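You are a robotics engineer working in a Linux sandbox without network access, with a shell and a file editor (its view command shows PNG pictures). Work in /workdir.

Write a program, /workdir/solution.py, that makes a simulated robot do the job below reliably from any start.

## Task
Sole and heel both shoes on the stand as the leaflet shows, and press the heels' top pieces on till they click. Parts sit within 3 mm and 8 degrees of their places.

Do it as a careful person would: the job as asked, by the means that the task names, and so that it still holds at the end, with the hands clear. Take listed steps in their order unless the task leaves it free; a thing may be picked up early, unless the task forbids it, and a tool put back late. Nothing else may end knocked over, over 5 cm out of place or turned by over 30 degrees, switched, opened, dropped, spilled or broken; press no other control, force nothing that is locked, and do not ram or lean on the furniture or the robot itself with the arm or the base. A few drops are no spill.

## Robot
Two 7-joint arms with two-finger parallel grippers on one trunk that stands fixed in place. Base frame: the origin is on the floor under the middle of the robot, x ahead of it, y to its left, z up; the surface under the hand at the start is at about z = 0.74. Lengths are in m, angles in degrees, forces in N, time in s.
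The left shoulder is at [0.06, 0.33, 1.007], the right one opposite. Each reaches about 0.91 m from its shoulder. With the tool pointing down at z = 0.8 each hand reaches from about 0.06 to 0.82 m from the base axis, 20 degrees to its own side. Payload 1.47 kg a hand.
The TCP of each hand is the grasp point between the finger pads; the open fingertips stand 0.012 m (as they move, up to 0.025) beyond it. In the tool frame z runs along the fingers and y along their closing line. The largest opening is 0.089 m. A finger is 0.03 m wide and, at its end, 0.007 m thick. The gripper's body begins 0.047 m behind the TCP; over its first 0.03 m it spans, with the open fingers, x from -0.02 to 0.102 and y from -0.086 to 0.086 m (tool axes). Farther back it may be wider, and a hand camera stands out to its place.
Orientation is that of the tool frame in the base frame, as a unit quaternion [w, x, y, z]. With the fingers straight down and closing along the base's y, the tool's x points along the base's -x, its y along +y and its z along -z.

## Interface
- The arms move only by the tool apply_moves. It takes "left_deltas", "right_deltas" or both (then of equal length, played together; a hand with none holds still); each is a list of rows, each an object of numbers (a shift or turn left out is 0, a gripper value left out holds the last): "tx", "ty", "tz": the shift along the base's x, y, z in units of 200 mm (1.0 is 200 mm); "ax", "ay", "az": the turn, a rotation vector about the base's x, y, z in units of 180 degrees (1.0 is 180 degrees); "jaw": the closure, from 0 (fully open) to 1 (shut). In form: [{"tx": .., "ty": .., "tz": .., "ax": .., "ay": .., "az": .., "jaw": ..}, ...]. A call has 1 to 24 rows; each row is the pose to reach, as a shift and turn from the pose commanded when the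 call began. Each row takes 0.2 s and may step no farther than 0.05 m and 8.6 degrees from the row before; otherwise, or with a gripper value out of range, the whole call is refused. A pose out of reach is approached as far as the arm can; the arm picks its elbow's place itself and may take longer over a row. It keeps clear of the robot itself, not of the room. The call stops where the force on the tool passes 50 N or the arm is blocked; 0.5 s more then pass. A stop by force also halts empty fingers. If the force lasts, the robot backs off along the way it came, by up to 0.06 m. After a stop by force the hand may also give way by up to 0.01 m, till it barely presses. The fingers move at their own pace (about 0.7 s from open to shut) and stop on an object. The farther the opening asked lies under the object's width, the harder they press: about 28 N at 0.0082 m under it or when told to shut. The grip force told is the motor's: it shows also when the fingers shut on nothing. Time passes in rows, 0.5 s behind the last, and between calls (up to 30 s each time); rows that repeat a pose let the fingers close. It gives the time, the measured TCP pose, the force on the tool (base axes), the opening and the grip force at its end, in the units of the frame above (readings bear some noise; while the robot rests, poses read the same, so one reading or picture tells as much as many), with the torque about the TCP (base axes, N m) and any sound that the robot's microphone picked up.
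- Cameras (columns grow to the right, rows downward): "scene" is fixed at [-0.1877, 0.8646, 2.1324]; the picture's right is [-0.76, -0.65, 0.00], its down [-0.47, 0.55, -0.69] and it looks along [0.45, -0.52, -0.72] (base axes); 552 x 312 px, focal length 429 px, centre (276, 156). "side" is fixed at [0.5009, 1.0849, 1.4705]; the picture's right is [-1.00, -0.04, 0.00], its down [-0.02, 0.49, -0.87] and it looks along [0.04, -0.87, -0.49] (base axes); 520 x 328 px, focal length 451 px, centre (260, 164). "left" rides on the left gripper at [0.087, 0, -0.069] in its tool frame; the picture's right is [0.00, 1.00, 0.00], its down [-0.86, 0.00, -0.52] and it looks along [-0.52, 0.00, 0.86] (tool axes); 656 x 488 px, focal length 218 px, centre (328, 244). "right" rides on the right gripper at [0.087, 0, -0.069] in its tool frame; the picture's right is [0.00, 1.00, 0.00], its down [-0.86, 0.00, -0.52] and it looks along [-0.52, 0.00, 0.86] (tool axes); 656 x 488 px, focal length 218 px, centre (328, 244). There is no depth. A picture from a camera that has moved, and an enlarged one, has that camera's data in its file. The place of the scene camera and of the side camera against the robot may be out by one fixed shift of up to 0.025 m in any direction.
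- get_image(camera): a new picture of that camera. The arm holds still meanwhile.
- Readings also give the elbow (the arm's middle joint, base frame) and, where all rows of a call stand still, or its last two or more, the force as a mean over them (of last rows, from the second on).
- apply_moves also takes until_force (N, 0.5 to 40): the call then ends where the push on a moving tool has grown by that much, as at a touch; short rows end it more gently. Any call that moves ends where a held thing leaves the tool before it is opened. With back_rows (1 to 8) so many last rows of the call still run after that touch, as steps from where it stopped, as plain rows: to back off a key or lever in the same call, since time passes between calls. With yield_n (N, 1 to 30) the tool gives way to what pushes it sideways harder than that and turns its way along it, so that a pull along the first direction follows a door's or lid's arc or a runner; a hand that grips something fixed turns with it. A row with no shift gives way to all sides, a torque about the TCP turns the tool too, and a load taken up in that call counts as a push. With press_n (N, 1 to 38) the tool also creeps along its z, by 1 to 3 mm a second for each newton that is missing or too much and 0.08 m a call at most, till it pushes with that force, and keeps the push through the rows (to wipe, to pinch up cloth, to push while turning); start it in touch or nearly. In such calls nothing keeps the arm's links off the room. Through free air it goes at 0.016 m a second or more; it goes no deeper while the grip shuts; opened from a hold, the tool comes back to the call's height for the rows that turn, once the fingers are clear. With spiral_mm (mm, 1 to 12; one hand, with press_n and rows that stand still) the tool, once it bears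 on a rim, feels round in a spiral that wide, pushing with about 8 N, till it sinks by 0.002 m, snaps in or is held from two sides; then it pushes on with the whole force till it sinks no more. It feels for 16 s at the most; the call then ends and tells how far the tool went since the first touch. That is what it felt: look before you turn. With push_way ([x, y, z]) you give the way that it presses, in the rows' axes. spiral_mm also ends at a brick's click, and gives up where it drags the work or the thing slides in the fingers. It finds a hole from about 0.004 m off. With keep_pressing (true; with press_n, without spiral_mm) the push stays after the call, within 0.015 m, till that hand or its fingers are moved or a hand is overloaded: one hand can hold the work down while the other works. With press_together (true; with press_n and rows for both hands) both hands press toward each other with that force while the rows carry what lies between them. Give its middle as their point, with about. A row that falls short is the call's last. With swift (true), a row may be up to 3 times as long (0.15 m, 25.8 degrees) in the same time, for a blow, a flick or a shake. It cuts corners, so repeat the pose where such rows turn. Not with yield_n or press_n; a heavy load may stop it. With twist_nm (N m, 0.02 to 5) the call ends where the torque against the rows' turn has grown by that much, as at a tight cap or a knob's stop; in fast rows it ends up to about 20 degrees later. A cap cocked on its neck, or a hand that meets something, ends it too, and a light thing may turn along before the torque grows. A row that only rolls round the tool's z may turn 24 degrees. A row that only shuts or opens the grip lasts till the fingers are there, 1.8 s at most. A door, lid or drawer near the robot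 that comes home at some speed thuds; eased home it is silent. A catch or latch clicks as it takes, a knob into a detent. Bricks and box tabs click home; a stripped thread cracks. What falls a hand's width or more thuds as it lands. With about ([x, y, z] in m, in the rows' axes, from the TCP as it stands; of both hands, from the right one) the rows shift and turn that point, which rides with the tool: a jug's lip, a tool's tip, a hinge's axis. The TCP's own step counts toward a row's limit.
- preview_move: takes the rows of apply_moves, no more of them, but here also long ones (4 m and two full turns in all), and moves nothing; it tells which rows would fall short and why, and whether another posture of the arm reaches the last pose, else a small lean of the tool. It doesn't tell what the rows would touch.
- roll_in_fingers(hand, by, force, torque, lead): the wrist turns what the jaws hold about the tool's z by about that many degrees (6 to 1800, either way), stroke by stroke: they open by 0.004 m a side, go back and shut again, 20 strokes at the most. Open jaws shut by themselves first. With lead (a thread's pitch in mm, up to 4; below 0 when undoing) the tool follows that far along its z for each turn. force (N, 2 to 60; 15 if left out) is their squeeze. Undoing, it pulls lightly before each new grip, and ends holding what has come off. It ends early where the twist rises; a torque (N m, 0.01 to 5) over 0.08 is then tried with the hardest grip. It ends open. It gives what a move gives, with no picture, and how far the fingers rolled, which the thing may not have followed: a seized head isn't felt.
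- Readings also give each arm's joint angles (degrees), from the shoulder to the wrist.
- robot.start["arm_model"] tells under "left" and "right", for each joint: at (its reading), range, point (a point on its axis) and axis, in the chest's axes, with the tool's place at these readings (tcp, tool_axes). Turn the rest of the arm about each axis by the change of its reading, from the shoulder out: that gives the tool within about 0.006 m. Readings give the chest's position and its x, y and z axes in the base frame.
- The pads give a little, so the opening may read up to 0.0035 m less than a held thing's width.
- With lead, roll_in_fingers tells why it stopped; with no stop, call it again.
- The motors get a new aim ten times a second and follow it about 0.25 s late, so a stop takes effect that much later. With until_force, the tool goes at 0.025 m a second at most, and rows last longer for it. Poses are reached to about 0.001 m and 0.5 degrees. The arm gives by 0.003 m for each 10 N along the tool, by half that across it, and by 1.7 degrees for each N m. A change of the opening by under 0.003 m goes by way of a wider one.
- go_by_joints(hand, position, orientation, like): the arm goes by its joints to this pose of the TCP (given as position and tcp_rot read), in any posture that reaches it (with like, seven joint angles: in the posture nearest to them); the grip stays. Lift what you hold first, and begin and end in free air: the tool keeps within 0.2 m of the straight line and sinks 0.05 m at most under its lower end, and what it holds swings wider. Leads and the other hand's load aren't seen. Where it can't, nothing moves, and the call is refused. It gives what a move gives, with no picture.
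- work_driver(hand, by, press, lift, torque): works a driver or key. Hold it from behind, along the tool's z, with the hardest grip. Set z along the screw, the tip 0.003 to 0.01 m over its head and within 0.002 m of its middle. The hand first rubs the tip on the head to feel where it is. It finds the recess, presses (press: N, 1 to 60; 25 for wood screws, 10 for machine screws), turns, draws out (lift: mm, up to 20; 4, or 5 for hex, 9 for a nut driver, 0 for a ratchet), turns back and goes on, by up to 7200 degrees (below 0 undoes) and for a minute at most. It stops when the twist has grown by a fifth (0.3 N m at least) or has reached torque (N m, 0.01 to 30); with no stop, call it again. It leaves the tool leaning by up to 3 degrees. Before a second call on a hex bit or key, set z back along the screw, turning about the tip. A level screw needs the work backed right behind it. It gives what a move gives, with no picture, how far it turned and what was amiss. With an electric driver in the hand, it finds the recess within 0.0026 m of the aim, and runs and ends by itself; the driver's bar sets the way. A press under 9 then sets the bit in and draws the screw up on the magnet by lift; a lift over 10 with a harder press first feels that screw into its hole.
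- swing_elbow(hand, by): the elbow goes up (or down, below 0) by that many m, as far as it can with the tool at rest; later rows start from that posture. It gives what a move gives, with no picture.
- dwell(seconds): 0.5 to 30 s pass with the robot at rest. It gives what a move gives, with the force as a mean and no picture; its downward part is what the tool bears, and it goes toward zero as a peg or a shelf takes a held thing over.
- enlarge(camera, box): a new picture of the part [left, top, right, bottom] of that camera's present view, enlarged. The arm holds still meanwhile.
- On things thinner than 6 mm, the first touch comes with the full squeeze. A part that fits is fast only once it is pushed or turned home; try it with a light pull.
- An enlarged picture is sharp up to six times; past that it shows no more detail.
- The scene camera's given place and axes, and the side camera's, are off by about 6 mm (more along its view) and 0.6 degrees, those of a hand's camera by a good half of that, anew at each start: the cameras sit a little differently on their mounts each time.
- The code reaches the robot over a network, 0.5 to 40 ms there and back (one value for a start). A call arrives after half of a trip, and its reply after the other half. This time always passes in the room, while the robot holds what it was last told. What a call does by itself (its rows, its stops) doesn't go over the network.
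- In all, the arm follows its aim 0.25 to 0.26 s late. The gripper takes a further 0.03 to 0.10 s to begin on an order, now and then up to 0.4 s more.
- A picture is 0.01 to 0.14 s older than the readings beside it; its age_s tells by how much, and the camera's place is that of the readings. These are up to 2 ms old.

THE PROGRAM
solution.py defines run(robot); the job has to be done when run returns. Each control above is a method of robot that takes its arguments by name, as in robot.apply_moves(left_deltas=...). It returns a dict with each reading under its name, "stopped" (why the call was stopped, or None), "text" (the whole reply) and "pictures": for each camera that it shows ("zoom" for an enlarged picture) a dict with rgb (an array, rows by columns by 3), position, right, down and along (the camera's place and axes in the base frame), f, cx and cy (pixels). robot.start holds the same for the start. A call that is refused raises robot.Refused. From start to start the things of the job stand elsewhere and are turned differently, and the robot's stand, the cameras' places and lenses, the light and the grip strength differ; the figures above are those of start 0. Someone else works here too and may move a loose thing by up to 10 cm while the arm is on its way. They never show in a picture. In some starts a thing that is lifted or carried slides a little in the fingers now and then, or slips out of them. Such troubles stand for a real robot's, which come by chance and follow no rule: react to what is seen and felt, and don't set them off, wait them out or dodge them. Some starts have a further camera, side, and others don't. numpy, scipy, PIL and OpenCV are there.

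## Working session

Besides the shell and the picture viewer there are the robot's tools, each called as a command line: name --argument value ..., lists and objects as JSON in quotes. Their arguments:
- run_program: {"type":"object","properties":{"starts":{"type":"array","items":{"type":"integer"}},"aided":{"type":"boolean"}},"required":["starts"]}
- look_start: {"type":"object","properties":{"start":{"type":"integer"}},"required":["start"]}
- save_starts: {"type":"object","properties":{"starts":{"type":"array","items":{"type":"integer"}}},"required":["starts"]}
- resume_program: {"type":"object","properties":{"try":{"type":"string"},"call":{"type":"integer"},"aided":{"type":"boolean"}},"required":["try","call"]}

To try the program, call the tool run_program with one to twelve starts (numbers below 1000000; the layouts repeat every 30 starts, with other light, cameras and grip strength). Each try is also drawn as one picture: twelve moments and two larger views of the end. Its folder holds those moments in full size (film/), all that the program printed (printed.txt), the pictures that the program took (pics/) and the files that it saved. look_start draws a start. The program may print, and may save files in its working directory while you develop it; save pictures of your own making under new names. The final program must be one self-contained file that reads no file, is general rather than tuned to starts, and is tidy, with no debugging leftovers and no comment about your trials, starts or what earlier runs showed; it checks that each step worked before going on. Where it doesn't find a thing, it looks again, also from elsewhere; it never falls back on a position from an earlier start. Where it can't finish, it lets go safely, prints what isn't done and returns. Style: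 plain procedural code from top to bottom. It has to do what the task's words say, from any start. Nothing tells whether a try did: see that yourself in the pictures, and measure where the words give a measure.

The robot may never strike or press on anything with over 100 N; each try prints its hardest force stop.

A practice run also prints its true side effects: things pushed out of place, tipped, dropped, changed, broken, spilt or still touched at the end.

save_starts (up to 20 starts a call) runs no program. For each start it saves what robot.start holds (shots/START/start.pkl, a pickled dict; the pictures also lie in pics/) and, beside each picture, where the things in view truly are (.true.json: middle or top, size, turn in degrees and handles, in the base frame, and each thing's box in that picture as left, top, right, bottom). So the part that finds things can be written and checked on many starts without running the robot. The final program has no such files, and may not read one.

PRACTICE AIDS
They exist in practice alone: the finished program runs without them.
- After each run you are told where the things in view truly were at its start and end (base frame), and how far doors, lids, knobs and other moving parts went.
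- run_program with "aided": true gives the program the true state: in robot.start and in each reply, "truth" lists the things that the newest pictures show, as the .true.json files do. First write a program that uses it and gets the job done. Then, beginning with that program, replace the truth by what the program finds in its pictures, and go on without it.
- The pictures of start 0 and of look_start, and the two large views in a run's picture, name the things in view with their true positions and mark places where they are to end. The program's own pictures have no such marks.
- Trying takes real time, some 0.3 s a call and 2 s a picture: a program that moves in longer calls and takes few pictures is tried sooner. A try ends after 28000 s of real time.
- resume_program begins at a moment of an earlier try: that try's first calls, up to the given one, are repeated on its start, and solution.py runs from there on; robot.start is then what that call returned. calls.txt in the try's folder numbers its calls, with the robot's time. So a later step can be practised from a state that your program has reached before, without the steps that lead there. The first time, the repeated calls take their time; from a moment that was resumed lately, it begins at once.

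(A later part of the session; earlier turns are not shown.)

```bash
cd /workdir; ls; cat mk.sh; wc -l src/*.py; cat src/a_vision.py
```

```text
ba0.py
base.py
c6.npy
g1.py
g2.py
g3.py
g4.py
lg.py
mk.sh
mont.py
nv.sh
old_b1.py
pics
runs
shots
solution.py
solution_v2.py.bak
src
start0
strip.npy
t1.py
t10.py
t11.py
t12.py
t13.py
t14.py
t15.py
t16.py
t2.py
t20.py
t21.py
t22.py
t23.py
t24.py
t25.py
t26.py
t27.py
t28.py
t3.py
t30.py
t31.py
t32.py
t33.py
t34.py
t35.py
t36.py
t37.py
t38.py
t39.py
t4.py
t40.py
t41.py
t42.py
t43.py
t44.py
t45.py
t46.py
t47.py
t5.py
t6.py
t7.py
t8.py
t9.py
tl.py
v
cd /workdir; cat src/a_vision.py src/b_robot.py src/z_dev.py $3 | sed "s/__DROP__/${1:-0}/; s/__PARTS__/${2:-STEPS}/" > solution.py; python3 -c "import ast;ast.parse(open('solution.py').read())"
  431 src/a_vision.py
  722 src/b_robot.py
   21 src/x_flip.py
   30 src/x_test.py
  109 src/z_dev.py
 1313 total
"""Sole and heel two shoes: shank, cork filler, outsole, four heel lifts and a top piece on each.

Each hand works on the shoe and the tray of its own side. Things are found by fitting their
outlines to the hand camera's pictures. Poses are 4 x 4 matrices; lengths are in m, angles in
degrees. A thing's frame lies in its top face, with x toward the toe and z up.
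"""
import itertools

import cv2
import numpy as np
from scipy.interpolate import CubicSpline
from scipy.spatial import cKDTree
from scipy.spatial.transform import Rotation

MM = 0.001
HANDS = ("left", "right")
STEPS = ("shank", "cork filler", "outsole", "cream lift", "brown lift", "orange lift", "red lift",
         "top piece")

# The right shoe in mm, from the middle between its heel pins; the left one is its mirror image.
SOLE = [(-36.8, 0.0), (-34.6, -11.4), (-25.2, -23.1), (-13.0, -28.9), (1.0, -30.9), (21.0, -29.5),
        (43.0, -26.4), (63.0, -24.7), (81.0, -27.8), (98.9, -34.1), (117.0, -40.7), (135.0, -44.3),
        (151.0, -42.6), (169.3, -36.7), (187.9, -26.6), (200.7, -15.9), (205.9, -7.9), (207.0, -1.2),
        (204.3, 6.3), (195.5, 15.9), (179.6, 26.9), (161.2, 35.9), (143.0, 41.6), (125.0, 43.7),
        (106.9, 41.7), (84.9, 37.7), (60.9, 33.9), (35.0, 32.2), (9.0, 31.6), (-11.0, 29.2),
        (-25.2, 23.1), (-34.3, 12.0)]
PINS = [(-12.0, 0.0), (12.0, 0.0)]
PEGS = [(45.0, 4.0), (99.0, 4.0)]
HOLE_RADIUS = 3.1
PIN_HEIGHT = 0.050
PEG_HEIGHT = 0.007
RECESS_DEPTH = 0.006
TREAD_PITCH = 0.008
SHOE_HEIGHT = 0.131
SHOE_SPACING = 0.12
TABLE_Z = 0.74
# From the middle between the heels: the side wall, and the leaflet's foot and its left end.
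WALL_Y = -0.508
LEAFLET_X, LEAFLET_END = 0.24, 0.07

FULL_OPENING = 0.089
EASY_STRETCH, FULL_STRETCH = 0.62, 0.645
UPPER_ARM, FOREARM, FOREARM_KINK = 0.298, 0.351, 12.7
# The joint angles, elbow in, at which a hand lies almost level before the stand.
TURNING_POSTURE = (15, 17, 10, 145, 105, 68, -163)
# How far the fingertips reach below a part's top face.
GRIP_DEPTHS = {"shank": 0.0055, "cork filler": 0.007, "outsole": 0.0075}
# Other grips than the one a part is fitted with: a turn of the hand, then a shift (mm) along the pads.
SPARE_GRIPS = {"shank": [(90, 10), (90, -10), (0, 28), (0, -28)], "cork filler": [(-65, 8.5), (0, 12), (0, -10)],
               "outsole": [(0, -40), (0, 20), (0, -66)]}
HEEL_GRIPS = [(90, 0), (49, -4), (-49, -4)]
# Places to look from: x, and the distance from the shoe toward the hand's own side.
SHOE_LOOKOUTS = ((0.56, 0.15), (0.58, 0.03), (0.52, 0.09))
PART_LOOKOUTS = ((0.60, 0.27), (0.66, 0.22), (0.68, 0.10), (0.56, 0.12), (0.51, -0.02))
# Views of the shoe that calibrate a camera: the tool's x and height over the shoe, its yaw and lean.
CALIBRATION_VIEWS = ((-0.04, 0.19, 0, 20), (0.0, 0.11, 50, 15), (-0.02, 0.10, 0, 3), (0.0, 0.11, -50, 15),
                     (0.05, 0.09, 0, 15), (0.125, 0.07, 0, 20))

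BODY_COLOUR = (1.01, 1.01, 0.98)
# Colours of the top faces as log(red / green), log(blue / green), and their usual brightness.
COLOURS = {"shoe": (0.45, -0.58, 0.0), "shank": (-0.27, 0.36, -0.3), "cork filler": (0.32, -0.66, 0.1),
           "outsole": (0.10, -0.03, -0.7), "cream lift": (0.09, -0.28, 0.5),
           "brown lift": (0.38, -0.20, -0.6), "orange lift": (0.58, -0.85, 0.1),
           "red lift": (0.90, -0.08, -0.4), "top piece": (0.03, -0.02, -0.8)}


# ---------------------------------------------------------------- poses

def pose(position=(0, 0, 0), yaw=0.0, pitch=0.0, roll=0.0):
    matrix = np.eye(4)
    matrix[:3, :3] = Rotation.from_euler("ZYX", [yaw, pitch, roll], degrees=True).as_matrix()
    matrix[:3, 3] = position
    return matrix


def nudged(matrix, change):
    """The pose shifted by change[:3] and turned by change[3:] (radians), both in its own axes."""
    step = np.eye(4)
    step[:3, :3] = Rotation.from_rotvec(change[3:]).as_matrix()
    step[:3, 3] = change[:3]
    return matrix @ step


def difference(first, second):
    """The change that nudged() needs to get from the first pose to the second."""
    step = np.linalg.inv(first) @ second
    return np.r_[step[:3, 3], Rotation.from_matrix(step[:3, :3]).as_rotvec()]


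def shifted(matrix, x=0.0, y=0.0, z=0.0):
    return pose((x, y, z)) @ matrix


def carry(matrix, points):
    return points @ matrix[:3, :3].T + matrix[:3, 3]


def yaw_of(matrix):
    return np.degrees(np.arctan2(matrix[1, 0], matrix[0, 0]))


def wrapped(angle):
    return (angle + 180) % 360 - 180


def slope_of(matrix):
    return np.degrees(np.arccos(np.clip(matrix[2, 2], -1, 1)))


# ---------------------------------------------------------------- shapes

def arc(x, y, radius, start, end):
    angles = np.radians(np.linspace(start, end, 60))
    return np.c_[x + radius * np.cos(angles), y + radius * np.sin(angles)]


def walk(polygon, step):
    """Evenly spaced points round an anticlockwise polygon, with outward normals; corners left out."""
    ring = np.vstack([polygon, polygon[:1]])
    length = np.r_[0, np.cumsum(np.linalg.norm(np.diff(ring, axis=0), axis=1))]
    places = np.linspace(0, length[-1], int(length[-1] / step), endpoint=False)
    before, points, after = (np.c_[tuple(np.interp((places + d) % length[-1], length, c) for c in ring.T)]
                             for d in (-0.8, 0, 0.8))
    chord = after - before
    span = np.linalg.norm(chord, axis=1)
    smooth = span > 1.58
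    return points[smooth], (np.c_[chord[:, 1], -chord[:, 0]] / span[:, None])[smooth]


def sole_outline(inset=0.0, rear=-np.inf):
    """The sole's outline, drawn in by inset and cut off square at x = rear."""
    knots = np.array(SOLE + SOLE[:1])
    length = np.r_[0, np.cumsum(np.linalg.norm(np.diff(knots, axis=0), axis=1))]
    rim = CubicSpline(length, knots, bc_type="periodic")(np.arange(0, length[-1], 0.2))
    points, normals = walk(rim, 0.2)
    points = points - inset * normals
    return points[(cKDTree(rim).query(points)[0] > inset - 0.02) & (points[:, 0] >= rear)]


def heel_outline(layer):
    radius, rear = 30.0 - 1.25 * layer, -35.4 + 1.75 * layer
    return np.vstack([[(27.0, -radius), (27.0, radius)], arc(rear + radius, 0, radius, 90, 270)])


def shank_outline():
    return np.vstack([arc(104.5, 5, 6.5, 0, 90), arc(39.5, 5, 6.5, 90, 180),
                      arc(39.5, 3, 6.5, 180, 270), arc(104.5, 3, 6.5, 270, 360)])


def make_shape(name, hand, outline, openings, grip, top, thickness):
    """A flat thing. Its frame lies at the grip (x, y, yaw), which is seated at the height top (all mm)."""
    mirror = -1 if hand == "left" else 1
    seat = pose(np.array([grip[0], mirror * grip[1], top]) * MM, mirror * grip[2])

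    def local(points, origin=grip[:2]):
        return np.c_[(points - origin) * (1, mirror), np.zeros(len(points))] @ seat[:3, :3]

    def within(polygon, points):
        ring = polygon.astype(np.float32)
        return np.array([cv2.pointPolygonTest(ring, (float(x), float(y)), True) for x, y in points])

    step = 3.0 if np.ptp(outline[:, 0]) > 100 else 1.5
    loops = [walk(outline, step)]
    for opening in openings:
        points, normals = walk(opening, min(step, np.ptp(opening[:, 0]) / 4))
        loops.append((points, -normals))
    grid = np.mgrid[-40:210:step * 2, -45:45:step * 1.5].reshape(2, -1).T
    grid = grid[within(outline, grid) > 2.5]
    for opening in openings:
        grid = grid[within(opening, grid) < -2.5]
    rim, grips = local(loops[0][0]) * MM, []
    for yaw, x in [(0, 0)] + SPARE_GRIPS.get(name, HEEL_GRIPS):
        frame = pose(yaw=mirror * yaw) @ pose((x * MM, 0, 0))
        points = carry(np.linalg.inv(frame), rim)
        across = points[np.abs(points[:, 0]) < 0.015, 1]
        grips.append((frame @ pose((0, (across.max() + across.min()) / 2, 0)), np.ptp(across)))
    return {"name": name, "rim": rim, "thickness": thickness * MM, "upside_down": False,
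            "grips": grips, "grip_depth": GRIP_DEPTHS.get(name, 0.009),
            "points": local(np.vstack([loop[0] for loop in loops])) * MM,
            "normals": local(np.vstack([loop[1] for loop in loops]), 0),
            "face": local(grid) * MM, "seat": seat}


def make_shapes(hand):
    def holes(centres):
        return [arc(x, y, HOLE_RADIUS, 0, 354) for x, y in centres]

    table = [("shoe", sole_outline(), [sole_outline(14.65, 30.2)], (0, 0, 0), 0, 6),
             ("shank", shank_outline(), holes(PEGS), (72, 4, 0), 0, 6),
             ("cork filler", sole_outline(15.85, 114.2), [], (134, -0.7, -12), 0, 6),
             ("outsole", sole_outline(), holes(PINS + PEGS), (52, 3.6, 4), 8, 8),
             ("top piece", heel_outline(4), [], (2, 0, 0), 54, 9)]
    table += [(name, heel_outline(layer), holes(PINS), (2, 0, 0), 17 + 9 * layer, 9)
              for layer, name in enumerate(STEPS[3:7])]
    shapes = {row[0]: make_shape(row[0], hand, *row[1:]) for row in table}
    for row in (table[2], table[4]):
        mirrored = make_shape(row[0], HANDS[hand == "left"], *row[1:])
        shapes[row[0]]["underside"] = dict(mirrored, upside_down=True)
    return shapes


# ---------------------------------------------------------------- pictures

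def fingertip_reach(opening):
    """How far the fingertips stand beyond the TCP; they swing forward as they close."""
    return np.sqrt(0.055 ** 2 - (opening / 2 - 0.009) ** 2) - 0.030


def camera_of(picture):
    camera = np.eye(4)
    axes = np.column_stack([picture["right"], picture["down"], picture["along"]])
    camera[:3, :3] = Rotation.from_matrix(axes).as_matrix()
    camera[:3, 3] = picture["position"]
    return camera


def white_balance(picture):
    """Gains that take out a hand camera's colour cast. The gripper's body shows at the picture's foot."""
    rows, columns, _ = picture["rgb"].shape
    body = np.median(picture["rgb"][rows * 12 // 13:, columns * 2 // 5:columns * 3 // 5], axis=(0, 1)) + 1
    return (body.mean() / body * BODY_COLOUR).astype(np.float32)


def make_view(picture, camera_on_tool, opening, gains=1):
    camera = camera_of(picture)
    return {"image": cv2.GaussianBlur(np.asarray(picture["rgb"], np.float32) * gains, (0, 0), 0.8),
            "camera": camera, "f": picture["f"], "centre": np.array([picture["cx"], picture["cy"]]) - 0.5,
            "tool": camera @ np.linalg.inv(camera_on_tool), "opening": opening}


def project(view, mount, points):
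    """Pixels and depths of points, for a camera that sits off its given place by mount."""
    seen = carry(np.linalg.inv(nudged(view["camera"], mount)), points)
    depth = np.maximum(seen[..., 2], 1e-3)
    return view["centre"] + view["f"] * seen[..., :2] / depth[..., None], depth


def in_sight(view, mount, points):
    """Which points are in the picture and not hidden by the hand's own fingers or body."""
    pixels, _ = project(view, mount, points)
    clear = ((pixels > 4) & (pixels < np.array(view["image"].shape[1::-1]) - 5)).all(-1)
    to_tool = np.linalg.inv(view["tool"])
    eye = (to_tool @ nudged(view["camera"], mount))[:3, 3]
    rays = carry(to_tool, points) - eye + 1e-12
    half, tip = view["opening"] / 2, fingertip_reach(view["opening"])
    boxes = [((-0.04, -0.09, -0.10), (0.04, 0.09, -0.050))]
    for side in (1, -1):
        boxes += [((-0.016, side * (half - MM), tip - 0.045), (0.016, side * (half + 0.011), tip + MM)),
                  ((-0.016, side * (half - MM), -0.06), (0.016, side * (half + 0.035), tip - 0.035))]
    for corner, opposite in boxes:
        first, second = (corner - eye) / rays, (opposite - eye) / rays
        enter, leave = np.minimum(first, second).max(-1), np.maximum(first, second).min(-1)
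        clear &= (enter > leave) | (enter > 1) | (leave < 0)
    return clear


def sample(image, pixels):
    pixels = np.atleast_3d(pixels.T).T.astype(np.float32)
    return cv2.remap(image, pixels[..., 0], pixels[..., 1], cv2.INTER_LINEAR, borderMode=cv2.BORDER_REPLICATE)


def tint(rgb):
    """log(red / green), log(blue / green) and log(brightness)."""
    logs = np.log(rgb + 8.0)
    return np.stack([logs[..., 0] - logs[..., 1], logs[..., 2] - logs[..., 1],
                     np.log(rgb.mean(-1) + 8.0) - np.log(110.0)], -1)


def face_tints(view, mount, shape, placed):
    """The points of the top face that are in sight, and their tints."""
    points = shape["face"][in_sight(view, mount, carry(placed, shape["face"]))]
    if len(points) < 5:
        return None, None
    return points, tint(sample(view["image"], project(view, mount, carry(placed, points))[0])).reshape(-1, 3)


def colour_misfit(tints, name):
    """About 1 at the limit of what light and camera can make of this thing's colour."""
    return np.linalg.norm((tints - COLOURS[name]) / (0.22, 0.28, 0.9), axis=-1)


def shows_tread(view, mount, placed):
    """Whether the top piece shows the stripes of its tread rather than its plain underside."""
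    points = np.mgrid[-20:20:0.5, -10:11:20, 0:1].reshape(3, -1).T * MM
    brightness = tint(sample(view["image"], project(view, mount, carry(placed, points))[0]))[..., 2].ravel()
    return abs(np.mean((brightness - brightness.mean()) * np.exp(2j * np.pi * points[:, 0] / TREAD_PITCH))) > 0.035


# ---------------------------------------------------------------- fitting outlines

def find_edges(view, mount, shape, placed, reach):
    """Looks across the outline, as far as reach, for the edge of the thing's top face.

    Gives the outline's points that are in sight, the edge's pixel and normal at each of them,
    the metres per pixel there, and a weight that is 0 where no edge was seen.
    """
    face, tints = face_tints(view, mount, shape, placed)
    shown = in_sight(view, mount, carry(placed, shape["points"]))
    if face is None or shown.sum() < 10:
        return None
    points, normals = shape["points"][shown], shape["normals"][shown]
    pixels, depth = project(view, mount, carry(placed, points))
    ahead, outward = (project(view, mount, carry(placed, points + 1e-4 * way))[0] - pixels
                      for way in (np.cross((0, 0, 1), normals), normals))
    ahead /= np.linalg.norm(ahead, axis=1)[:, None] + 1e-12
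    across = np.c_[ahead[:, 1], -ahead[:, 0]]
    across *= np.sign((across * outward).sum(1))[:, None]
    scale = depth / view["f"]
    span = np.maximum(reach / scale, 2.0)
    step = max(0.5, np.median(span) / 25)
    inset = int(np.ceil(max(2.5, 1.5 * view["f"] / 218, 2 * step) / step))
    count = int(np.median(span) * 1.2 / step) + inset + 2
    offsets = np.arange(-count, count + 1) * step
    lines = pixels[:, None] + offsets[None, :, None] * across[:, None]
    image = view["image"] if step < 1 else cv2.GaussianBlur(view["image"], (0, 0), 0.7 * step)
    profile = sum(sample(image, lines + d * ahead[:, None]) for d in (-1.5, 0, 1.5)) / 3
    change = np.linalg.norm(np.gradient(profile, axis=1), axis=2)
    behind, beyond = np.roll(profile, inset, axis=1), np.roll(profile, -inset, axis=1)
    contrast = np.linalg.norm(np.log((behind + 15) / (beyond + 15)), axis=2)
    usual = np.median(tints, axis=0)
    unlike = tint(behind) - usual
    # Shadows cross the face, so the brightness may also be that of the face nearby.
    nearby = tints[cKDTree(face).query(points)[1], 2:] - usual[2]
    unlike[..., 2] -= np.clip(unlike[..., 2], np.minimum(nearby, 0), np.maximum(nearby, 0))
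    alike = np.exp(-0.5 * ((unlike / (0.14, 0.18, 0.35)) ** 2).sum(2))
    steepest = cv2.dilate(change, np.ones((1, 2 * inset + 1)))
    merit = np.minimum(contrast / 0.3, 1) * (change / (steepest + 1e-6)) ** 2 * alike
    merit *= (change >= np.roll(change, 1, axis=1)) & (change > np.roll(change, -1, axis=1))
    merit[:, :inset] = merit[:, -inset:] = 0
    merit *= np.abs(offsets) < 1.2 * span[:, None]
    best = (merit * np.exp(-(offsets / span[:, None]) ** 2)).argmax(1).clip(1, 2 * count - 1)
    rows = np.arange(len(best))
    low, peak, high = (change[rows, best + d] for d in (-1, 0, 1))
    fine = np.clip(0.5 * (high - low) / np.maximum(2 * peak - low - high, 1e-6), -0.5, 0.5)
    weight = np.where(merit[rows, best] > 0.15, merit[rows, best], 0)
    # A side wall seen as a thin strip blurs into the edge.
    foot = project(view, mount, carry(placed, points - (0, 0, shape["thickness"])))[0]
    wall = ((foot - pixels) * across).sum(1).clip(0)
    strip = np.where(wall < 2 * inset * step, wall, 0)
    weight *= np.where(wall > strip, 0.5, 1 / (1 + (strip * scale / (0.3 * MM)) ** 2))
    return points, pixels + (offsets[best] + fine * step - 0.3 * strip.clip(0, 3))[:, None] * across, across, scale, weight


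def misses(view, mount, placed, edges):
    points, found, across, scale, _ = edges
    return ((project(view, mount, carry(placed, points))[0] - found) * across).sum(1) * scale


def fit(views, mount, shape, placed, reaches, leeway=(20, 20, 20, 10, 10, 30), calibrate=False):
    """Moves the pose, and with calibrate the camera's mount too, till the outline meets the edges.

    leeway is how far the first pose may be off (mm, degrees). Gives the pose, the mount and, for
    each view, the share of the outline in sight that lies on an edge.
    """
    first = placed
    units = np.tile(np.repeat([MM, np.radians(1)], 3), 2)
    sigma = np.r_[leeway, 4, 4, 4, 0.5, 0.5, 0.5] * units
    free = 12 if calibrate else 6
    for reach in reaches:
        seen = [(view, find_edges(view, mount, shape, placed, reach * MM)) for view in views]
        seen = [(view, edges) for view, edges in seen if edges is not None]
        if not seen:
            break
        weight = np.concatenate([edges[4] for _, edges in seen])
        noise = max(0.15, reach / 4) * MM

        def errors(change):
            return np.concatenate([misses(view, mount + change[6:], nudged(placed, change[:6]), edges)
                                   for view, edges in seen])

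        start = errors(np.zeros(12))
        slopes = np.column_stack([(errors(1e-5 * unit) - start) / 1e-5 for unit in np.eye(12)[:free]])
        drift, change = np.r_[difference(first, placed), mount][:free], np.zeros(12)
        for _ in range(6):
            trust = weight / (1 + ((start + slopes @ change[:free]) / noise) ** 2) / (2 * noise) ** 2
            change[:free] = -np.linalg.solve((slopes.T * trust) @ slopes + np.diag(sigma[:free] ** -2),
                                             (slopes.T * trust) @ start + drift / sigma[:free] ** 2)
        placed, mount = nudged(placed, change[:6]), mount + change[6:]
    return placed, mount, [agreement(view, mount, shape, placed) for view in views]


def agreement(view, mount, shape, placed):
    edges = find_edges(view, mount, shape, placed, MM)
    if edges is None or len(edges[0]) < 0.35 * len(shape["points"]):
        return 0.0
    near = np.abs(misses(view, mount, placed, edges)) < np.maximum(0.4 * MM, 0.7 * edges[3])
    return float(np.mean(near & (edges[4] > 0)))


def candidates(view, mount, shape, height, centre, half_x, half_y):
    """The two likeliest level poses of the thing at this height, from its colour and outline."""
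    cell = max(1.5 * MM, half_x / 170)
    extent = np.abs(shape["rim"]).max() * 1.1
    ticks = np.arange(-half_x - extent, half_x + extent, cell)
    ground = np.dstack(np.meshgrid(centre[0] + ticks, centre[1] + ticks) + (np.full((len(ticks),) * 2, height),))
    clear = in_sight(view, mount, ground)
    pixels, depth = project(view, mount, ground)
    blur = max(0.4 * cell * view["f"] / np.median(depth[clear]), 0.3) if clear.any() else 1
    plan = sample(cv2.GaussianBlur(view["image"], (0, 0), blur), pixels)
    match = np.exp(-colour_misfit(tint(plan), shape["name"]) ** 4).astype(np.float32) * clear
    logs = cv2.GaussianBlur(np.log(plan + 15), (0, 0), 0.8)
    along_y, along_x = np.gradient(logs, axis=(0, 1))
    edge = [np.linalg.norm(along_x * np.cos(a) + along_y * np.sin(a), axis=2) for a in np.arange(12) * np.pi / 12]
    strongest = np.max(edge, axis=0)
    edge = np.array([cv2.dilate(np.minimum(e / 0.15, 1) * (e / (strongest + 1e-6)) ** 6 * clear, np.ones((2, 2)))
                     for e in edge])
    probe = 13 if shape["name"] == "shoe" else 5
    allowed = (cv2.blur(match, (probe, probe)) > 0.4) & (np.abs(ticks) < half_x) & (np.abs(ticks) < half_y)[:, None]
    rows, columns = np.nonzero(allowed[::2, ::2])
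    if not len(rows):
        return []
    spots = (rows * len(ticks) + columns) * 2
    every = max(1, len(shape["rim"]) // 60)
    rim, normals = shape["rim"][::every], shape["normals"][:len(shape["rim"]):every]
    face = shape["face"][::max(1, len(shape["face"]) // 30)]
    yaws = np.arange(-180, 180, 3 if extent > 0.1 else 6)
    scores = []
    for yaw in yaws:
        turn = pose(yaw=yaw)
        ways = carry(turn, normals)
        layer = np.round(np.arctan2(ways[:, 1], ways[:, 0]) / np.pi * 12).astype(int) % 12
        on_rim, on_face = (np.round(carry(turn, p)[:, :2] / cell).astype(int) @ (1, len(ticks)) for p in (rim, face))
        scores.append(edge.ravel()[spots[:, None] + on_rim + layer * match.size].mean(1)
                      * match.ravel()[spots[:, None] + on_face].mean(1))
    scores, places, found = np.array(scores), ground.reshape(-1, 3)[spots], []
    while len(found) < 2 and scores.max() > 0.25:
        turn, spot = np.unravel_index(scores.argmax(), scores.shape)
        found.append(pose(places[spot], yaws[turn]))
        similar = np.abs(wrapped(yaws - yaws[turn])) < 30
        scores[np.ix_(similar, np.linalg.norm(places - places[spot], axis=1) < 0.015)] = 0
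    return found
```

```bash
cd /workdir; sed -n 1,380p src/b_robot.py
```

```text
# ---------------------------------------------------------------- moving

def command(arm, control, **arguments):
    try:
        reply = getattr(arm["robot"], control)(**arguments)
    except arm["robot"].Refused:
        return {"stopped": "refused"}
    arm["reading"].update(reply)
    arm["clicked"] |= "snap" in str(reply.get("heard")) or "click" in str(reply.get("heard"))
    return reply


def play(arm, rows, **options):
    return command(arm, "apply_moves", **{arm["hand"] + "_deltas": rows}, **options)


def read(arm, name):
    return arm["reading"][arm["hand"] + "_" + name]


def tool_of(arm):
    w, x, y, z = read(arm, "tcp_rot")
    tool = pose(read(arm, "position"))
    tool[:3, :3] = Rotation.from_quat([x, y, z, w]).as_matrix()
    return tool


def stand_of(arm):
    """The pose of the middle between the two heels, at the height of the table."""
    return arm["shoe"] @ pose((0, -arm["side"] * SHOE_SPACING / 2, -SHOE_HEIGHT))


def pointing(position, yaw=0.0, lean=0.0):
    """The tool pointing down with its camera ahead; lean swings the fingertips forward."""
    return pose(position, yaw, -lean, 180)


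def backed(tool, distance):
    """The tool's pose just clear of a grip, and drawn back along its fingers by this distance."""
    return shifted(tool, z=0.012) @ pose((0, 0, -distance))


def wrist_of(arm, tool):
    """Where the wrist is at this pose of the tool, from the shoulder."""
    return tool[:3, 3] - 0.247 * tool[:3, 2] - arm["shoulder"]


def stretch(arm, tool):
    """The distance from the shoulder to the wrist's joints, which lie beside the tool's axis."""
    wrist = wrist_of(arm, tool)
    along = wrist @ tool[:3, 2]
    return np.hypot(along, np.sqrt(wrist @ wrist - along ** 2) - 0.076)


def wrist_bend(arm, tool):
    """How far the wrist is from straight. Below 0 the arm swings its elbow and wrist out sideways."""
    reach = stretch(arm, tool)
    forearm = np.arccos(min((reach ** 2 + FOREARM ** 2 - UPPER_ARM ** 2) / (2 * FOREARM * reach), 1))
    return np.degrees(np.arccos(wrist_of(arm, tool) @ tool[:3, 2] / reach) - forearm) - FOREARM_KINK


def within_reach(arm, tool):
    while stretch(arm, tool) > EASY_STRETCH:
        way = arm["shoulder"][:2] - tool[:2, 3]
        tool = shifted(tool, *(0.004 * way / np.linalg.norm(way)))
    return tool


def clearance(arm, tool, opening):
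    """How far the hand keeps from the wall, the leaflet and the shoes, and its body from the trays."""
    half = opening / 2
    corners = np.array([(x, half + 0.008, z) for z in (fingertip_reach(opening), -0.015) for x in (-0.015, 0.015)]
                       + [(x, half + 0.0415, z) for x in (-0.02, 0.02) for z in (-0.045, -0.08)]
                       + [(x, 0.055, z) for x in (-0.04, 0.04) for z in (-0.09, -0.15)]
                       + [(0.10, 0.018, -0.058), (0.12, 0.018, -0.09), (-0.06, 0.025, -0.085)]
                       + [(0.07 * np.cos(a), 0.07 * np.sin(a), -0.25) for a in np.linspace(0, np.pi, 5)])
    x, y, z = carry(np.linalg.inv(stand_of(arm)) @ tool, np.stack([corners, corners * (1, -1, 1)])).T
    slant = np.radians(30)
    leaflet = np.maximum((LEAFLET_X - x) * np.cos(slant) + z * np.sin(slant), y - LEAFLET_END)
    length, flank = np.array(SOLE[:18]).T * MM
    beside = np.abs(y) - SHOE_SPACING / 2 - np.maximum(-np.interp(x, length, flank), 0.034)
    shoes = np.max([beside, length[0] - 0.005 - x, x - length[-1], z - SHOE_HEIGHT - PIN_HEIGHT, 0.035 - z], axis=0)
    return min(leaflet.min(), y.min() - WALL_Y, z[4:].min() - 0.023), shoes.min()


def jaw_for(opening):
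    return float(np.clip(1 - opening / FULL_OPENING, 0, 1))


def row_for(shift, turn=(0, 0, 0)):
    return dict(zip(("tx", "ty", "tz", "ax", "ay", "az"), np.r_[np.divide(shift, 0.2), np.divide(turn, 180)].tolist()))


def move(arm, goal, opening=None, speed=0.15, rest=1, force=None):
    """One straight move, then rest rows of standing still; with force it ends at a touch.

    Rows count from the commanded pose, which arm["aim"] follows. Gives why it was stopped, or None.
    """
    start = arm["aim"]
    shift = goal[:3, 3] - start[:3, 3]
    turn = Rotation.from_matrix(goal[:3, :3] @ start[:3, :3].T).as_rotvec(degrees=True)
    count = int(min(max(np.linalg.norm(shift) / (0.2 * speed), np.linalg.norm(turn) / 5.5) + 2, 21))
    shares = np.arange(1, count + 1) / count
    shares = np.r_[shares if force else shares ** 2 * (3 - 2 * shares), np.ones(rest)]
    rows = [row_for(share * shift, share * turn) for share in shares]
    if opening is not None:
        rows[0]["jaw"] = jaw_for(opening)
    stopped = play(arm, rows, **({"until_force": force} if force else {}))["stopped"]
    if stopped:
        left = np.clip((goal - tool_of(arm))[:3, 3] @ shift / (shift @ shift + 1e-12), 0, 1)
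        goal = nudged(goal, left * difference(goal, start))
    error = difference(goal, tool_of(arm))
    strayed = np.linalg.norm(error[:3]) > 0.004 or np.linalg.norm(error[3:]) > np.radians(2)
    arm["aim"] = nudged(goal, error * (1 if strayed or (stopped and not force) else 0.3))
    return stopped


def rise(arm, height, opening=None):
    return move(arm, shifted(arm["aim"], z=height), opening, speed=0.05)


def settle(arm, goal, tolerance):
    """Comes down on the goal anew till the tool is this near it along x, y and z (mm), or touches."""
    for attempt in range(5):
        if attempt:
            move(arm, shifted(goal, z=0.004), speed=0.05, rest=0)
        stopped = move(arm, goal, speed=0.012, force=4)
        error = (tool_of(arm) - goal)[:3, 3] / MM
        note("  settle", error, bool(stopped), read(arm, "contact_force"))
        if stopped or (np.abs(error) < tolerance).all():
            break
    return np.linalg.norm(error) < 3


def set_fingers(arm, opening):
    play(arm, [{"jaw": jaw_for(opening)}] * 2)


def change_posture(arm, goal, joints):
    """Goes to the goal by the joints, into the posture nearest to these. Gives why it was stopped, or None."""
    x, y, z, w = Rotation.from_matrix(goal[:3, :3]).as_quat().tolist()
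    stopped = command(arm, "go_by_joints", hand=arm["hand"], position=goal[:3, 3].tolist(),
                      orientation=[w, x, y, z], like=list(map(float, joints)))["stopped"]
    note("tuck", np.array(joints), read(arm, "joint angles"), stopped)
    arm["aim"] = tool_of(arm) if stopped else goal
    return stopped


def mind_elbow(arm, goal):
    """Twists the upper arm so that the elbow won't swing outward, to the wall, on the way to the goal.

    The upper arm leans back when the hand is near and forward when it is far, so the shoulder has
    to turn a little outward in the first case and a little inward in the second.
    """
    x, y, _ = np.transpose([wrist_of(arm, tool) for tool in (arm["aim"], goal)])
    inward = np.degrees(np.arctan2(-arm["side"] * y, x))
    swing = np.interp(np.hypot(x, y).min(), (0.32, 0.48), (-6, 14))
    joints = np.array(read(arm, "joint angles"))
    excess = joints[2] - (inward.max() if swing < 4 else inward.min()) + swing
    room = arm["shoulder"][1] + min(y.min(), 0.1) / 2 - stand_of(arm)[1, 3] - WALL_Y
    wrist_flipped = abs(joints[4]) > 90
    if wrist_flipped:
        joints[4:] = 0, 50, wrapped(joints[4] + joints[6])
    if wrist_flipped or abs(excess) > np.interp(room, (0.16, 0.25), (6, 25)):
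        change_posture(arm, tool_of(arm), joints + (excess, 0, -excess, 0, 0, 0, 0))


def stops_between(first, last):
    """Poses that divide a long way into short legs, with the camera passing on the far side."""
    ends = np.array([np.r_[tool[:3, 3], yaw_of(tool), np.degrees(np.arcsin(tool[2, 0]))] for tool in (first, last)])
    change = ends[1] - ends[0]
    legs = 1 + int(max(np.linalg.norm(change[:3]) / 0.22, abs(change[3]) / 60))
    return [pointing(stop[:3], *stop[3:]) for stop in np.linspace(*ends, legs + 1)[1:-1]]


def travel(arm, goal, opening=None):
    """Goes to the goal by way of a height at which the hand and its load clear the heel pins.

    Fingers close on leaving and open on arriving, so that the hand is at its narrowest on the way.
    Gives why it was stopped, or None.
    """
    start = arm["aim"]
    widening = 0 if opening is None else opening - read(arm, "grip_width")
    if np.abs(difference(start, goal)).max() < 0.005 and abs(widening) < 0.003:
        return None
    height = arm["shoe"][2, 3] + PIN_HEIGHT + 0.055
    stops = [goal]
    if np.linalg.norm(goal[:2, 3] - start[:2, 3]) > 0.04 or abs(yaw_of(goal) - yaw_of(start)) > 25:
        first, last = (end if end[2, 3] > height - 0.005 else within_reach(arm, shifted(end, z=height - end[2, 3]))
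                       for end in (start, goal))
        stops = [first] * (first is not start) + stops_between(first, last) + [last] * (last is not goal) + stops
    for stop in stops:
        if arm["aim"][2, 3] > height - 0.01:
            mind_elbow(arm, stop)
        stopped = move(arm, stop, opening if stop is stops[-1 if widening > 0 else 0] else None,
                       rest=3 if stop is goal else 0)
        if stopped:
            return stopped
    return None


def turn_camera_ahead(arm):
    """Rolls the hand so that its camera is on the far side, where the wrist joint has most room."""
    sense = np.sign(arm["robot"].start["arm_model"][arm["hand"]]["axis"][6][2])
    turn = min(-yaw_of(tool_of(arm)) + np.array([-360, 0, 360]),
               key=lambda angle: abs(read(arm, "joint angles")[6] + sense * angle))
    count = int(abs(turn) / 18) + 1
    play(arm, [row_for((0, 0, 0), (0, 0, turn * (i + 1) / count)) for i in range(count)])
    arm["aim"] = tool_of(arm)


def stand_off(arm, spot=PART_LOOKOUTS[0]):
    """Goes to look over the table from one of the lookouts."""
    position = (spot[0], arm["shoe"][1, 3] + spot[1] * arm["side"], arm["shoe"][2, 3] + 0.18)
    travel(arm, within_reach(arm, pointing(position, lean=20)), FULL_OPENING)


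def fingertips_on(arm, spot, opening=0.0):
    """The tool's pose with its fingertips on a spot, leaning no more than its reach asks."""
    for lean in range(0, 36, 5):
        tool = spot @ pointing((0, 0, 0), lean=lean) @ pose((0.015 if lean else 0, 0, -fingertip_reach(opening)))
        if stretch(arm, shifted(tool, z=0.05)) < EASY_STRETCH:
            break
    return tool


def touch(arm, tool, opening=0.0):
    """Lowers the fingertips gently till they meet something within a few mm of this pose."""
    return (not travel(arm, shifted(tool, z=0.035), opening) and not move(arm, shifted(tool, z=0.007), speed=0.05)
            and bool(move(arm, shifted(tool, z=-0.007), speed=0.005, force=3)))


# ---------------------------------------------------------------- looking

def look(arm, points=None, margin=0.0):
    """A picture from the hand's camera, enlarged round the given points if there are any."""
    hand, whole = arm["hand"], arm["robot"].start["pictures"][arm["hand"]]
    if points is None:
        picture = command(arm, "get_image", camera=hand)["pictures"][hand]
    else:
        size = np.array(whole["rgb"].shape[1::-1])
        view = {"camera": tool_of(arm) @ arm["camera"], "f": whole["f"], "centre": (whole["cx"], whole["cy"])}
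        pixels, depth = project(view, arm["mount"], points)
        border = (margin * whole["f"] / depth)[:, None]
        low, high = (pixels - border).min(0).clip(0, size), (pixels + border).max(0).clip(0, size)
        half = size * np.clip(((high - low) / size).max(), 0.2, 0.95) / 2
        middle = np.clip((low + high) / 2, half, size - half)
        box = np.round(np.r_[middle - half, middle + half]).astype(int).tolist()
        picture = command(arm, "enlarge", camera=hand, box=box)["pictures"]["zoom"]
    return make_view(picture, arm["camera"], read(arm, "grip_width"), arm["gains"])


def look_at(arm, shape, placed, margin):
    return look(arm, carry(placed, shape["rim"]), margin)


def best_fit(arm, view, shape, starts, leeway):
    """The best of the fits from these starts, with a near and a far reach; earlier ones are favoured."""
    best = (starts[0], 0.0)
    for start in starts:
        for reaches in ((2, 2, 1.5, 1, 1, 0.7), (5, 4, 3, 2, 1.5, 1, 0.7)):
            placed, _, (share,) = fit([view], arm["mount"], shape, start, reaches, leeway)
            if share > best[1] + 0.02:
                best = (placed, share)
            if best[1] > 0.93:
                return best
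    return best


def refine(arm, view, shape, guess):
    """The pose near the guess that fits best, level or tilted, and the share of the outline it explains."""
    level = pose(guess[:3, 3], yaw_of(guess))
    placed, share = best_fit(arm, view, shape, [level], (20, 20, 20, 0.05, 0.05, 30))
    if share < 0.9:
        starts = [guess] + [level @ pose(pitch=a, roll=b) for a, b in ((15, 0), (-15, 0), (0, 15), (0, -15))]
        tilted, tilted_share = best_fit(arm, view, shape, starts, (20, 20, 20, 15, 15, 30))
        if tilted_share > share + 0.1:
            placed, share = tilted, tilted_share
    _, tints = face_tints(view, arm["mount"], shape, placed)
    coloured = tints is not None and colour_misfit(np.median(tints, axis=0), shape["name"]) < 1.1
    return placed, share if coloured else 0.0


def measure(arm, shape, guess, margin):
    """A close look at a thing that lies within the margin of the guess; a wide margin is searched.

    Gives a sighting: the share of the outline that was seen, the face that is up, and its pose.
    """
    view, best = look_at(arm, shape, guess, margin), (0.0, shape, guess)
    for face in (shape, shape["underside"]) if shape["name"] == "cork filler" else (shape,):
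        area = (guess[2, 3], guess[:2, 3], 0.02, 0.02)
        for start in candidates(view, arm["mount"], face, *area) if margin > 0.02 else [guess]:
            if best[0] < (0.65 if shape["name"] in ("shoe", "outsole") else 0.9):
                placed, share = refine(arm, view, face, start)
                best = max(best, (share, face, placed), key=share_of)
    if shape["name"] == "top piece" and not shows_tread(view, arm["mount"], best[2]):
        best = (best[0], shape["underside"], best[2])
    note("measure" if margin < 0.02 else "identify", best[2], best[0], "UNDERSIDE" * best[1]["upside_down"])
    return best


def share_of(sighting):
    return sighting[0]


def search(arm, shape, areas, enough, misled=()):
    """The best sighting of the thing in these areas. Those at places that misled before count less."""
    view, tried, best = look(arm), [], (0.0, shape, None)
    for area in areas:
        for guess in candidates(view, arm["mount"], shape, *area) if best[0] < enough else []:
            spot = carry(guess, shape["rim"]).mean(0)
            if best[0] < enough and all(np.linalg.norm(spot - other) > 0.02 for other in tried):
                tried.append(spot)
                share, face, placed = measure(arm, shape, guess, 0.025)
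                share -= 0.15 * sum(np.linalg.norm((placed - other)[:2, 3]) < 0.02 for other in misled)
                best = max(best, (share, face, placed), key=share_of)
    return best


def find_shoe(arm):
    """Finds this hand's shoe, and the camera's true place on the hand from several views of it."""
    shoe = arm["shapes"]["shoe"]
    for spot in SHOE_LOOKOUTS:
        stand_off(arm, spot)
        areas = [(arm["shoe"][2, 3] + z, arm["shoe"][:2, 3], 0.25, 0.25) for z in (0, 0.02, -0.02)]
        share, _, placed = search(arm, shoe, areas, 0.5)
        if share < 0.5:
            continue
        placed, views = pose(placed[:3, 3], yaw_of(placed)), []
        for x, height, yaw, lean in CALIBRATION_VIEWS:
            move(arm, within_reach(arm, placed @ pointing((x, 0, height), yaw, lean)), rest=3)
            views.append(look_at(arm, shoe, placed, 0.015))
        placed, mount, shares = fit(views, arm["mount"], shoe, placed, (8, 8, 5, 3, 2, 1),
                                    (20, 20, 20, 0.03, 0.03, 30), calibrate=True)
        note("first", placed, np.round(mount[:3] / MM, 2), np.round(np.degrees(mount[3:]), 2), np.round(shares, 2))
        # Pictures leave the height least sure, so it is felt on the floor of the recess.
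        tool = fingertips_on(arm, placed @ pose((0.13, 0, -RECESS_DEPTH)))
        if sorted(shares)[1] > 0.55 and touch(arm, tool):
            placed = shifted(placed, z=(tool_of(arm) - tool)[2, 3])
            arm["shoe"], arm["mount"], shares = fit(views, mount, shoe, placed, (2, 1, 1, 0.7),
                                                    (20, 20, 0.01, 0.03, 0.03, 30), calibrate=True)
            note("shoe", arm["shoe"], np.round(arm["mount"][:3] / MM, 2), np.round(np.degrees(arm["mount"][3:]), 2), np.round(shares, 2))
            return True
    return False


def find_part(arm, shape, lookouts, misled):
    """Looks for a part on this hand's side of the table, then on its shoe. Gives the best sighting."""
    x, y, z = arm["shoe"][:3, 3] + (0, 0, shape["thickness"])
    table = [(z - SHOE_HEIGHT + rest, (x + 0.03, y + 0.25 * arm["side"]), 0.38, 0.35) for rest in (0.012, 0.0, 0.024)]
    shoe = [(z + rest, (x + 0.085, y), 0.13, 0.045) for rest in (0.005, 0.025, 0.045)]
    best = (0.0, shape, None)
    for areas, spot in [(table, spot) for spot in lookouts] + [(shoe, spot) for spot in SHOE_LOOKOUTS]:
        if best[0] < 0.72:
            stand_off(arm, spot)
            best = max(best, search(arm, shape, areas, 0.72, misled), key=share_of)
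    if shape["name"] == "shank" and best[0] and abs(yaw_of(best[2])) > 90:
        return best[0], shape, best[2] @ pose(yaw=180)
    return best


# ---------------------------------------------------------------- picking

def tool_on(shape, placed, grip):
    """The tool's pose for a grip on a part at this pose.

    A grip is its number, a half turn or none, the lean, and whether the hand tilts with the part.
    """
    number, turn, lean, tilts = grip
    frame, width = shape["grips"][number]
    frame = placed @ frame
    if not tilts:
        frame = pose(frame[:3, 3] - (0, 0, abs(frame[2, 1]) * width / 2), yaw_of(frame))
    slant = np.sin(np.radians(lean))
    tips = pointing((0.025 * slant, 0, 0.015 * abs(slant) - shape["grip_depth"]), lean=lean)
    return frame @ pose(yaw=turn) @ tips @ pose((0, 0, -fingertip_reach(width)))
```

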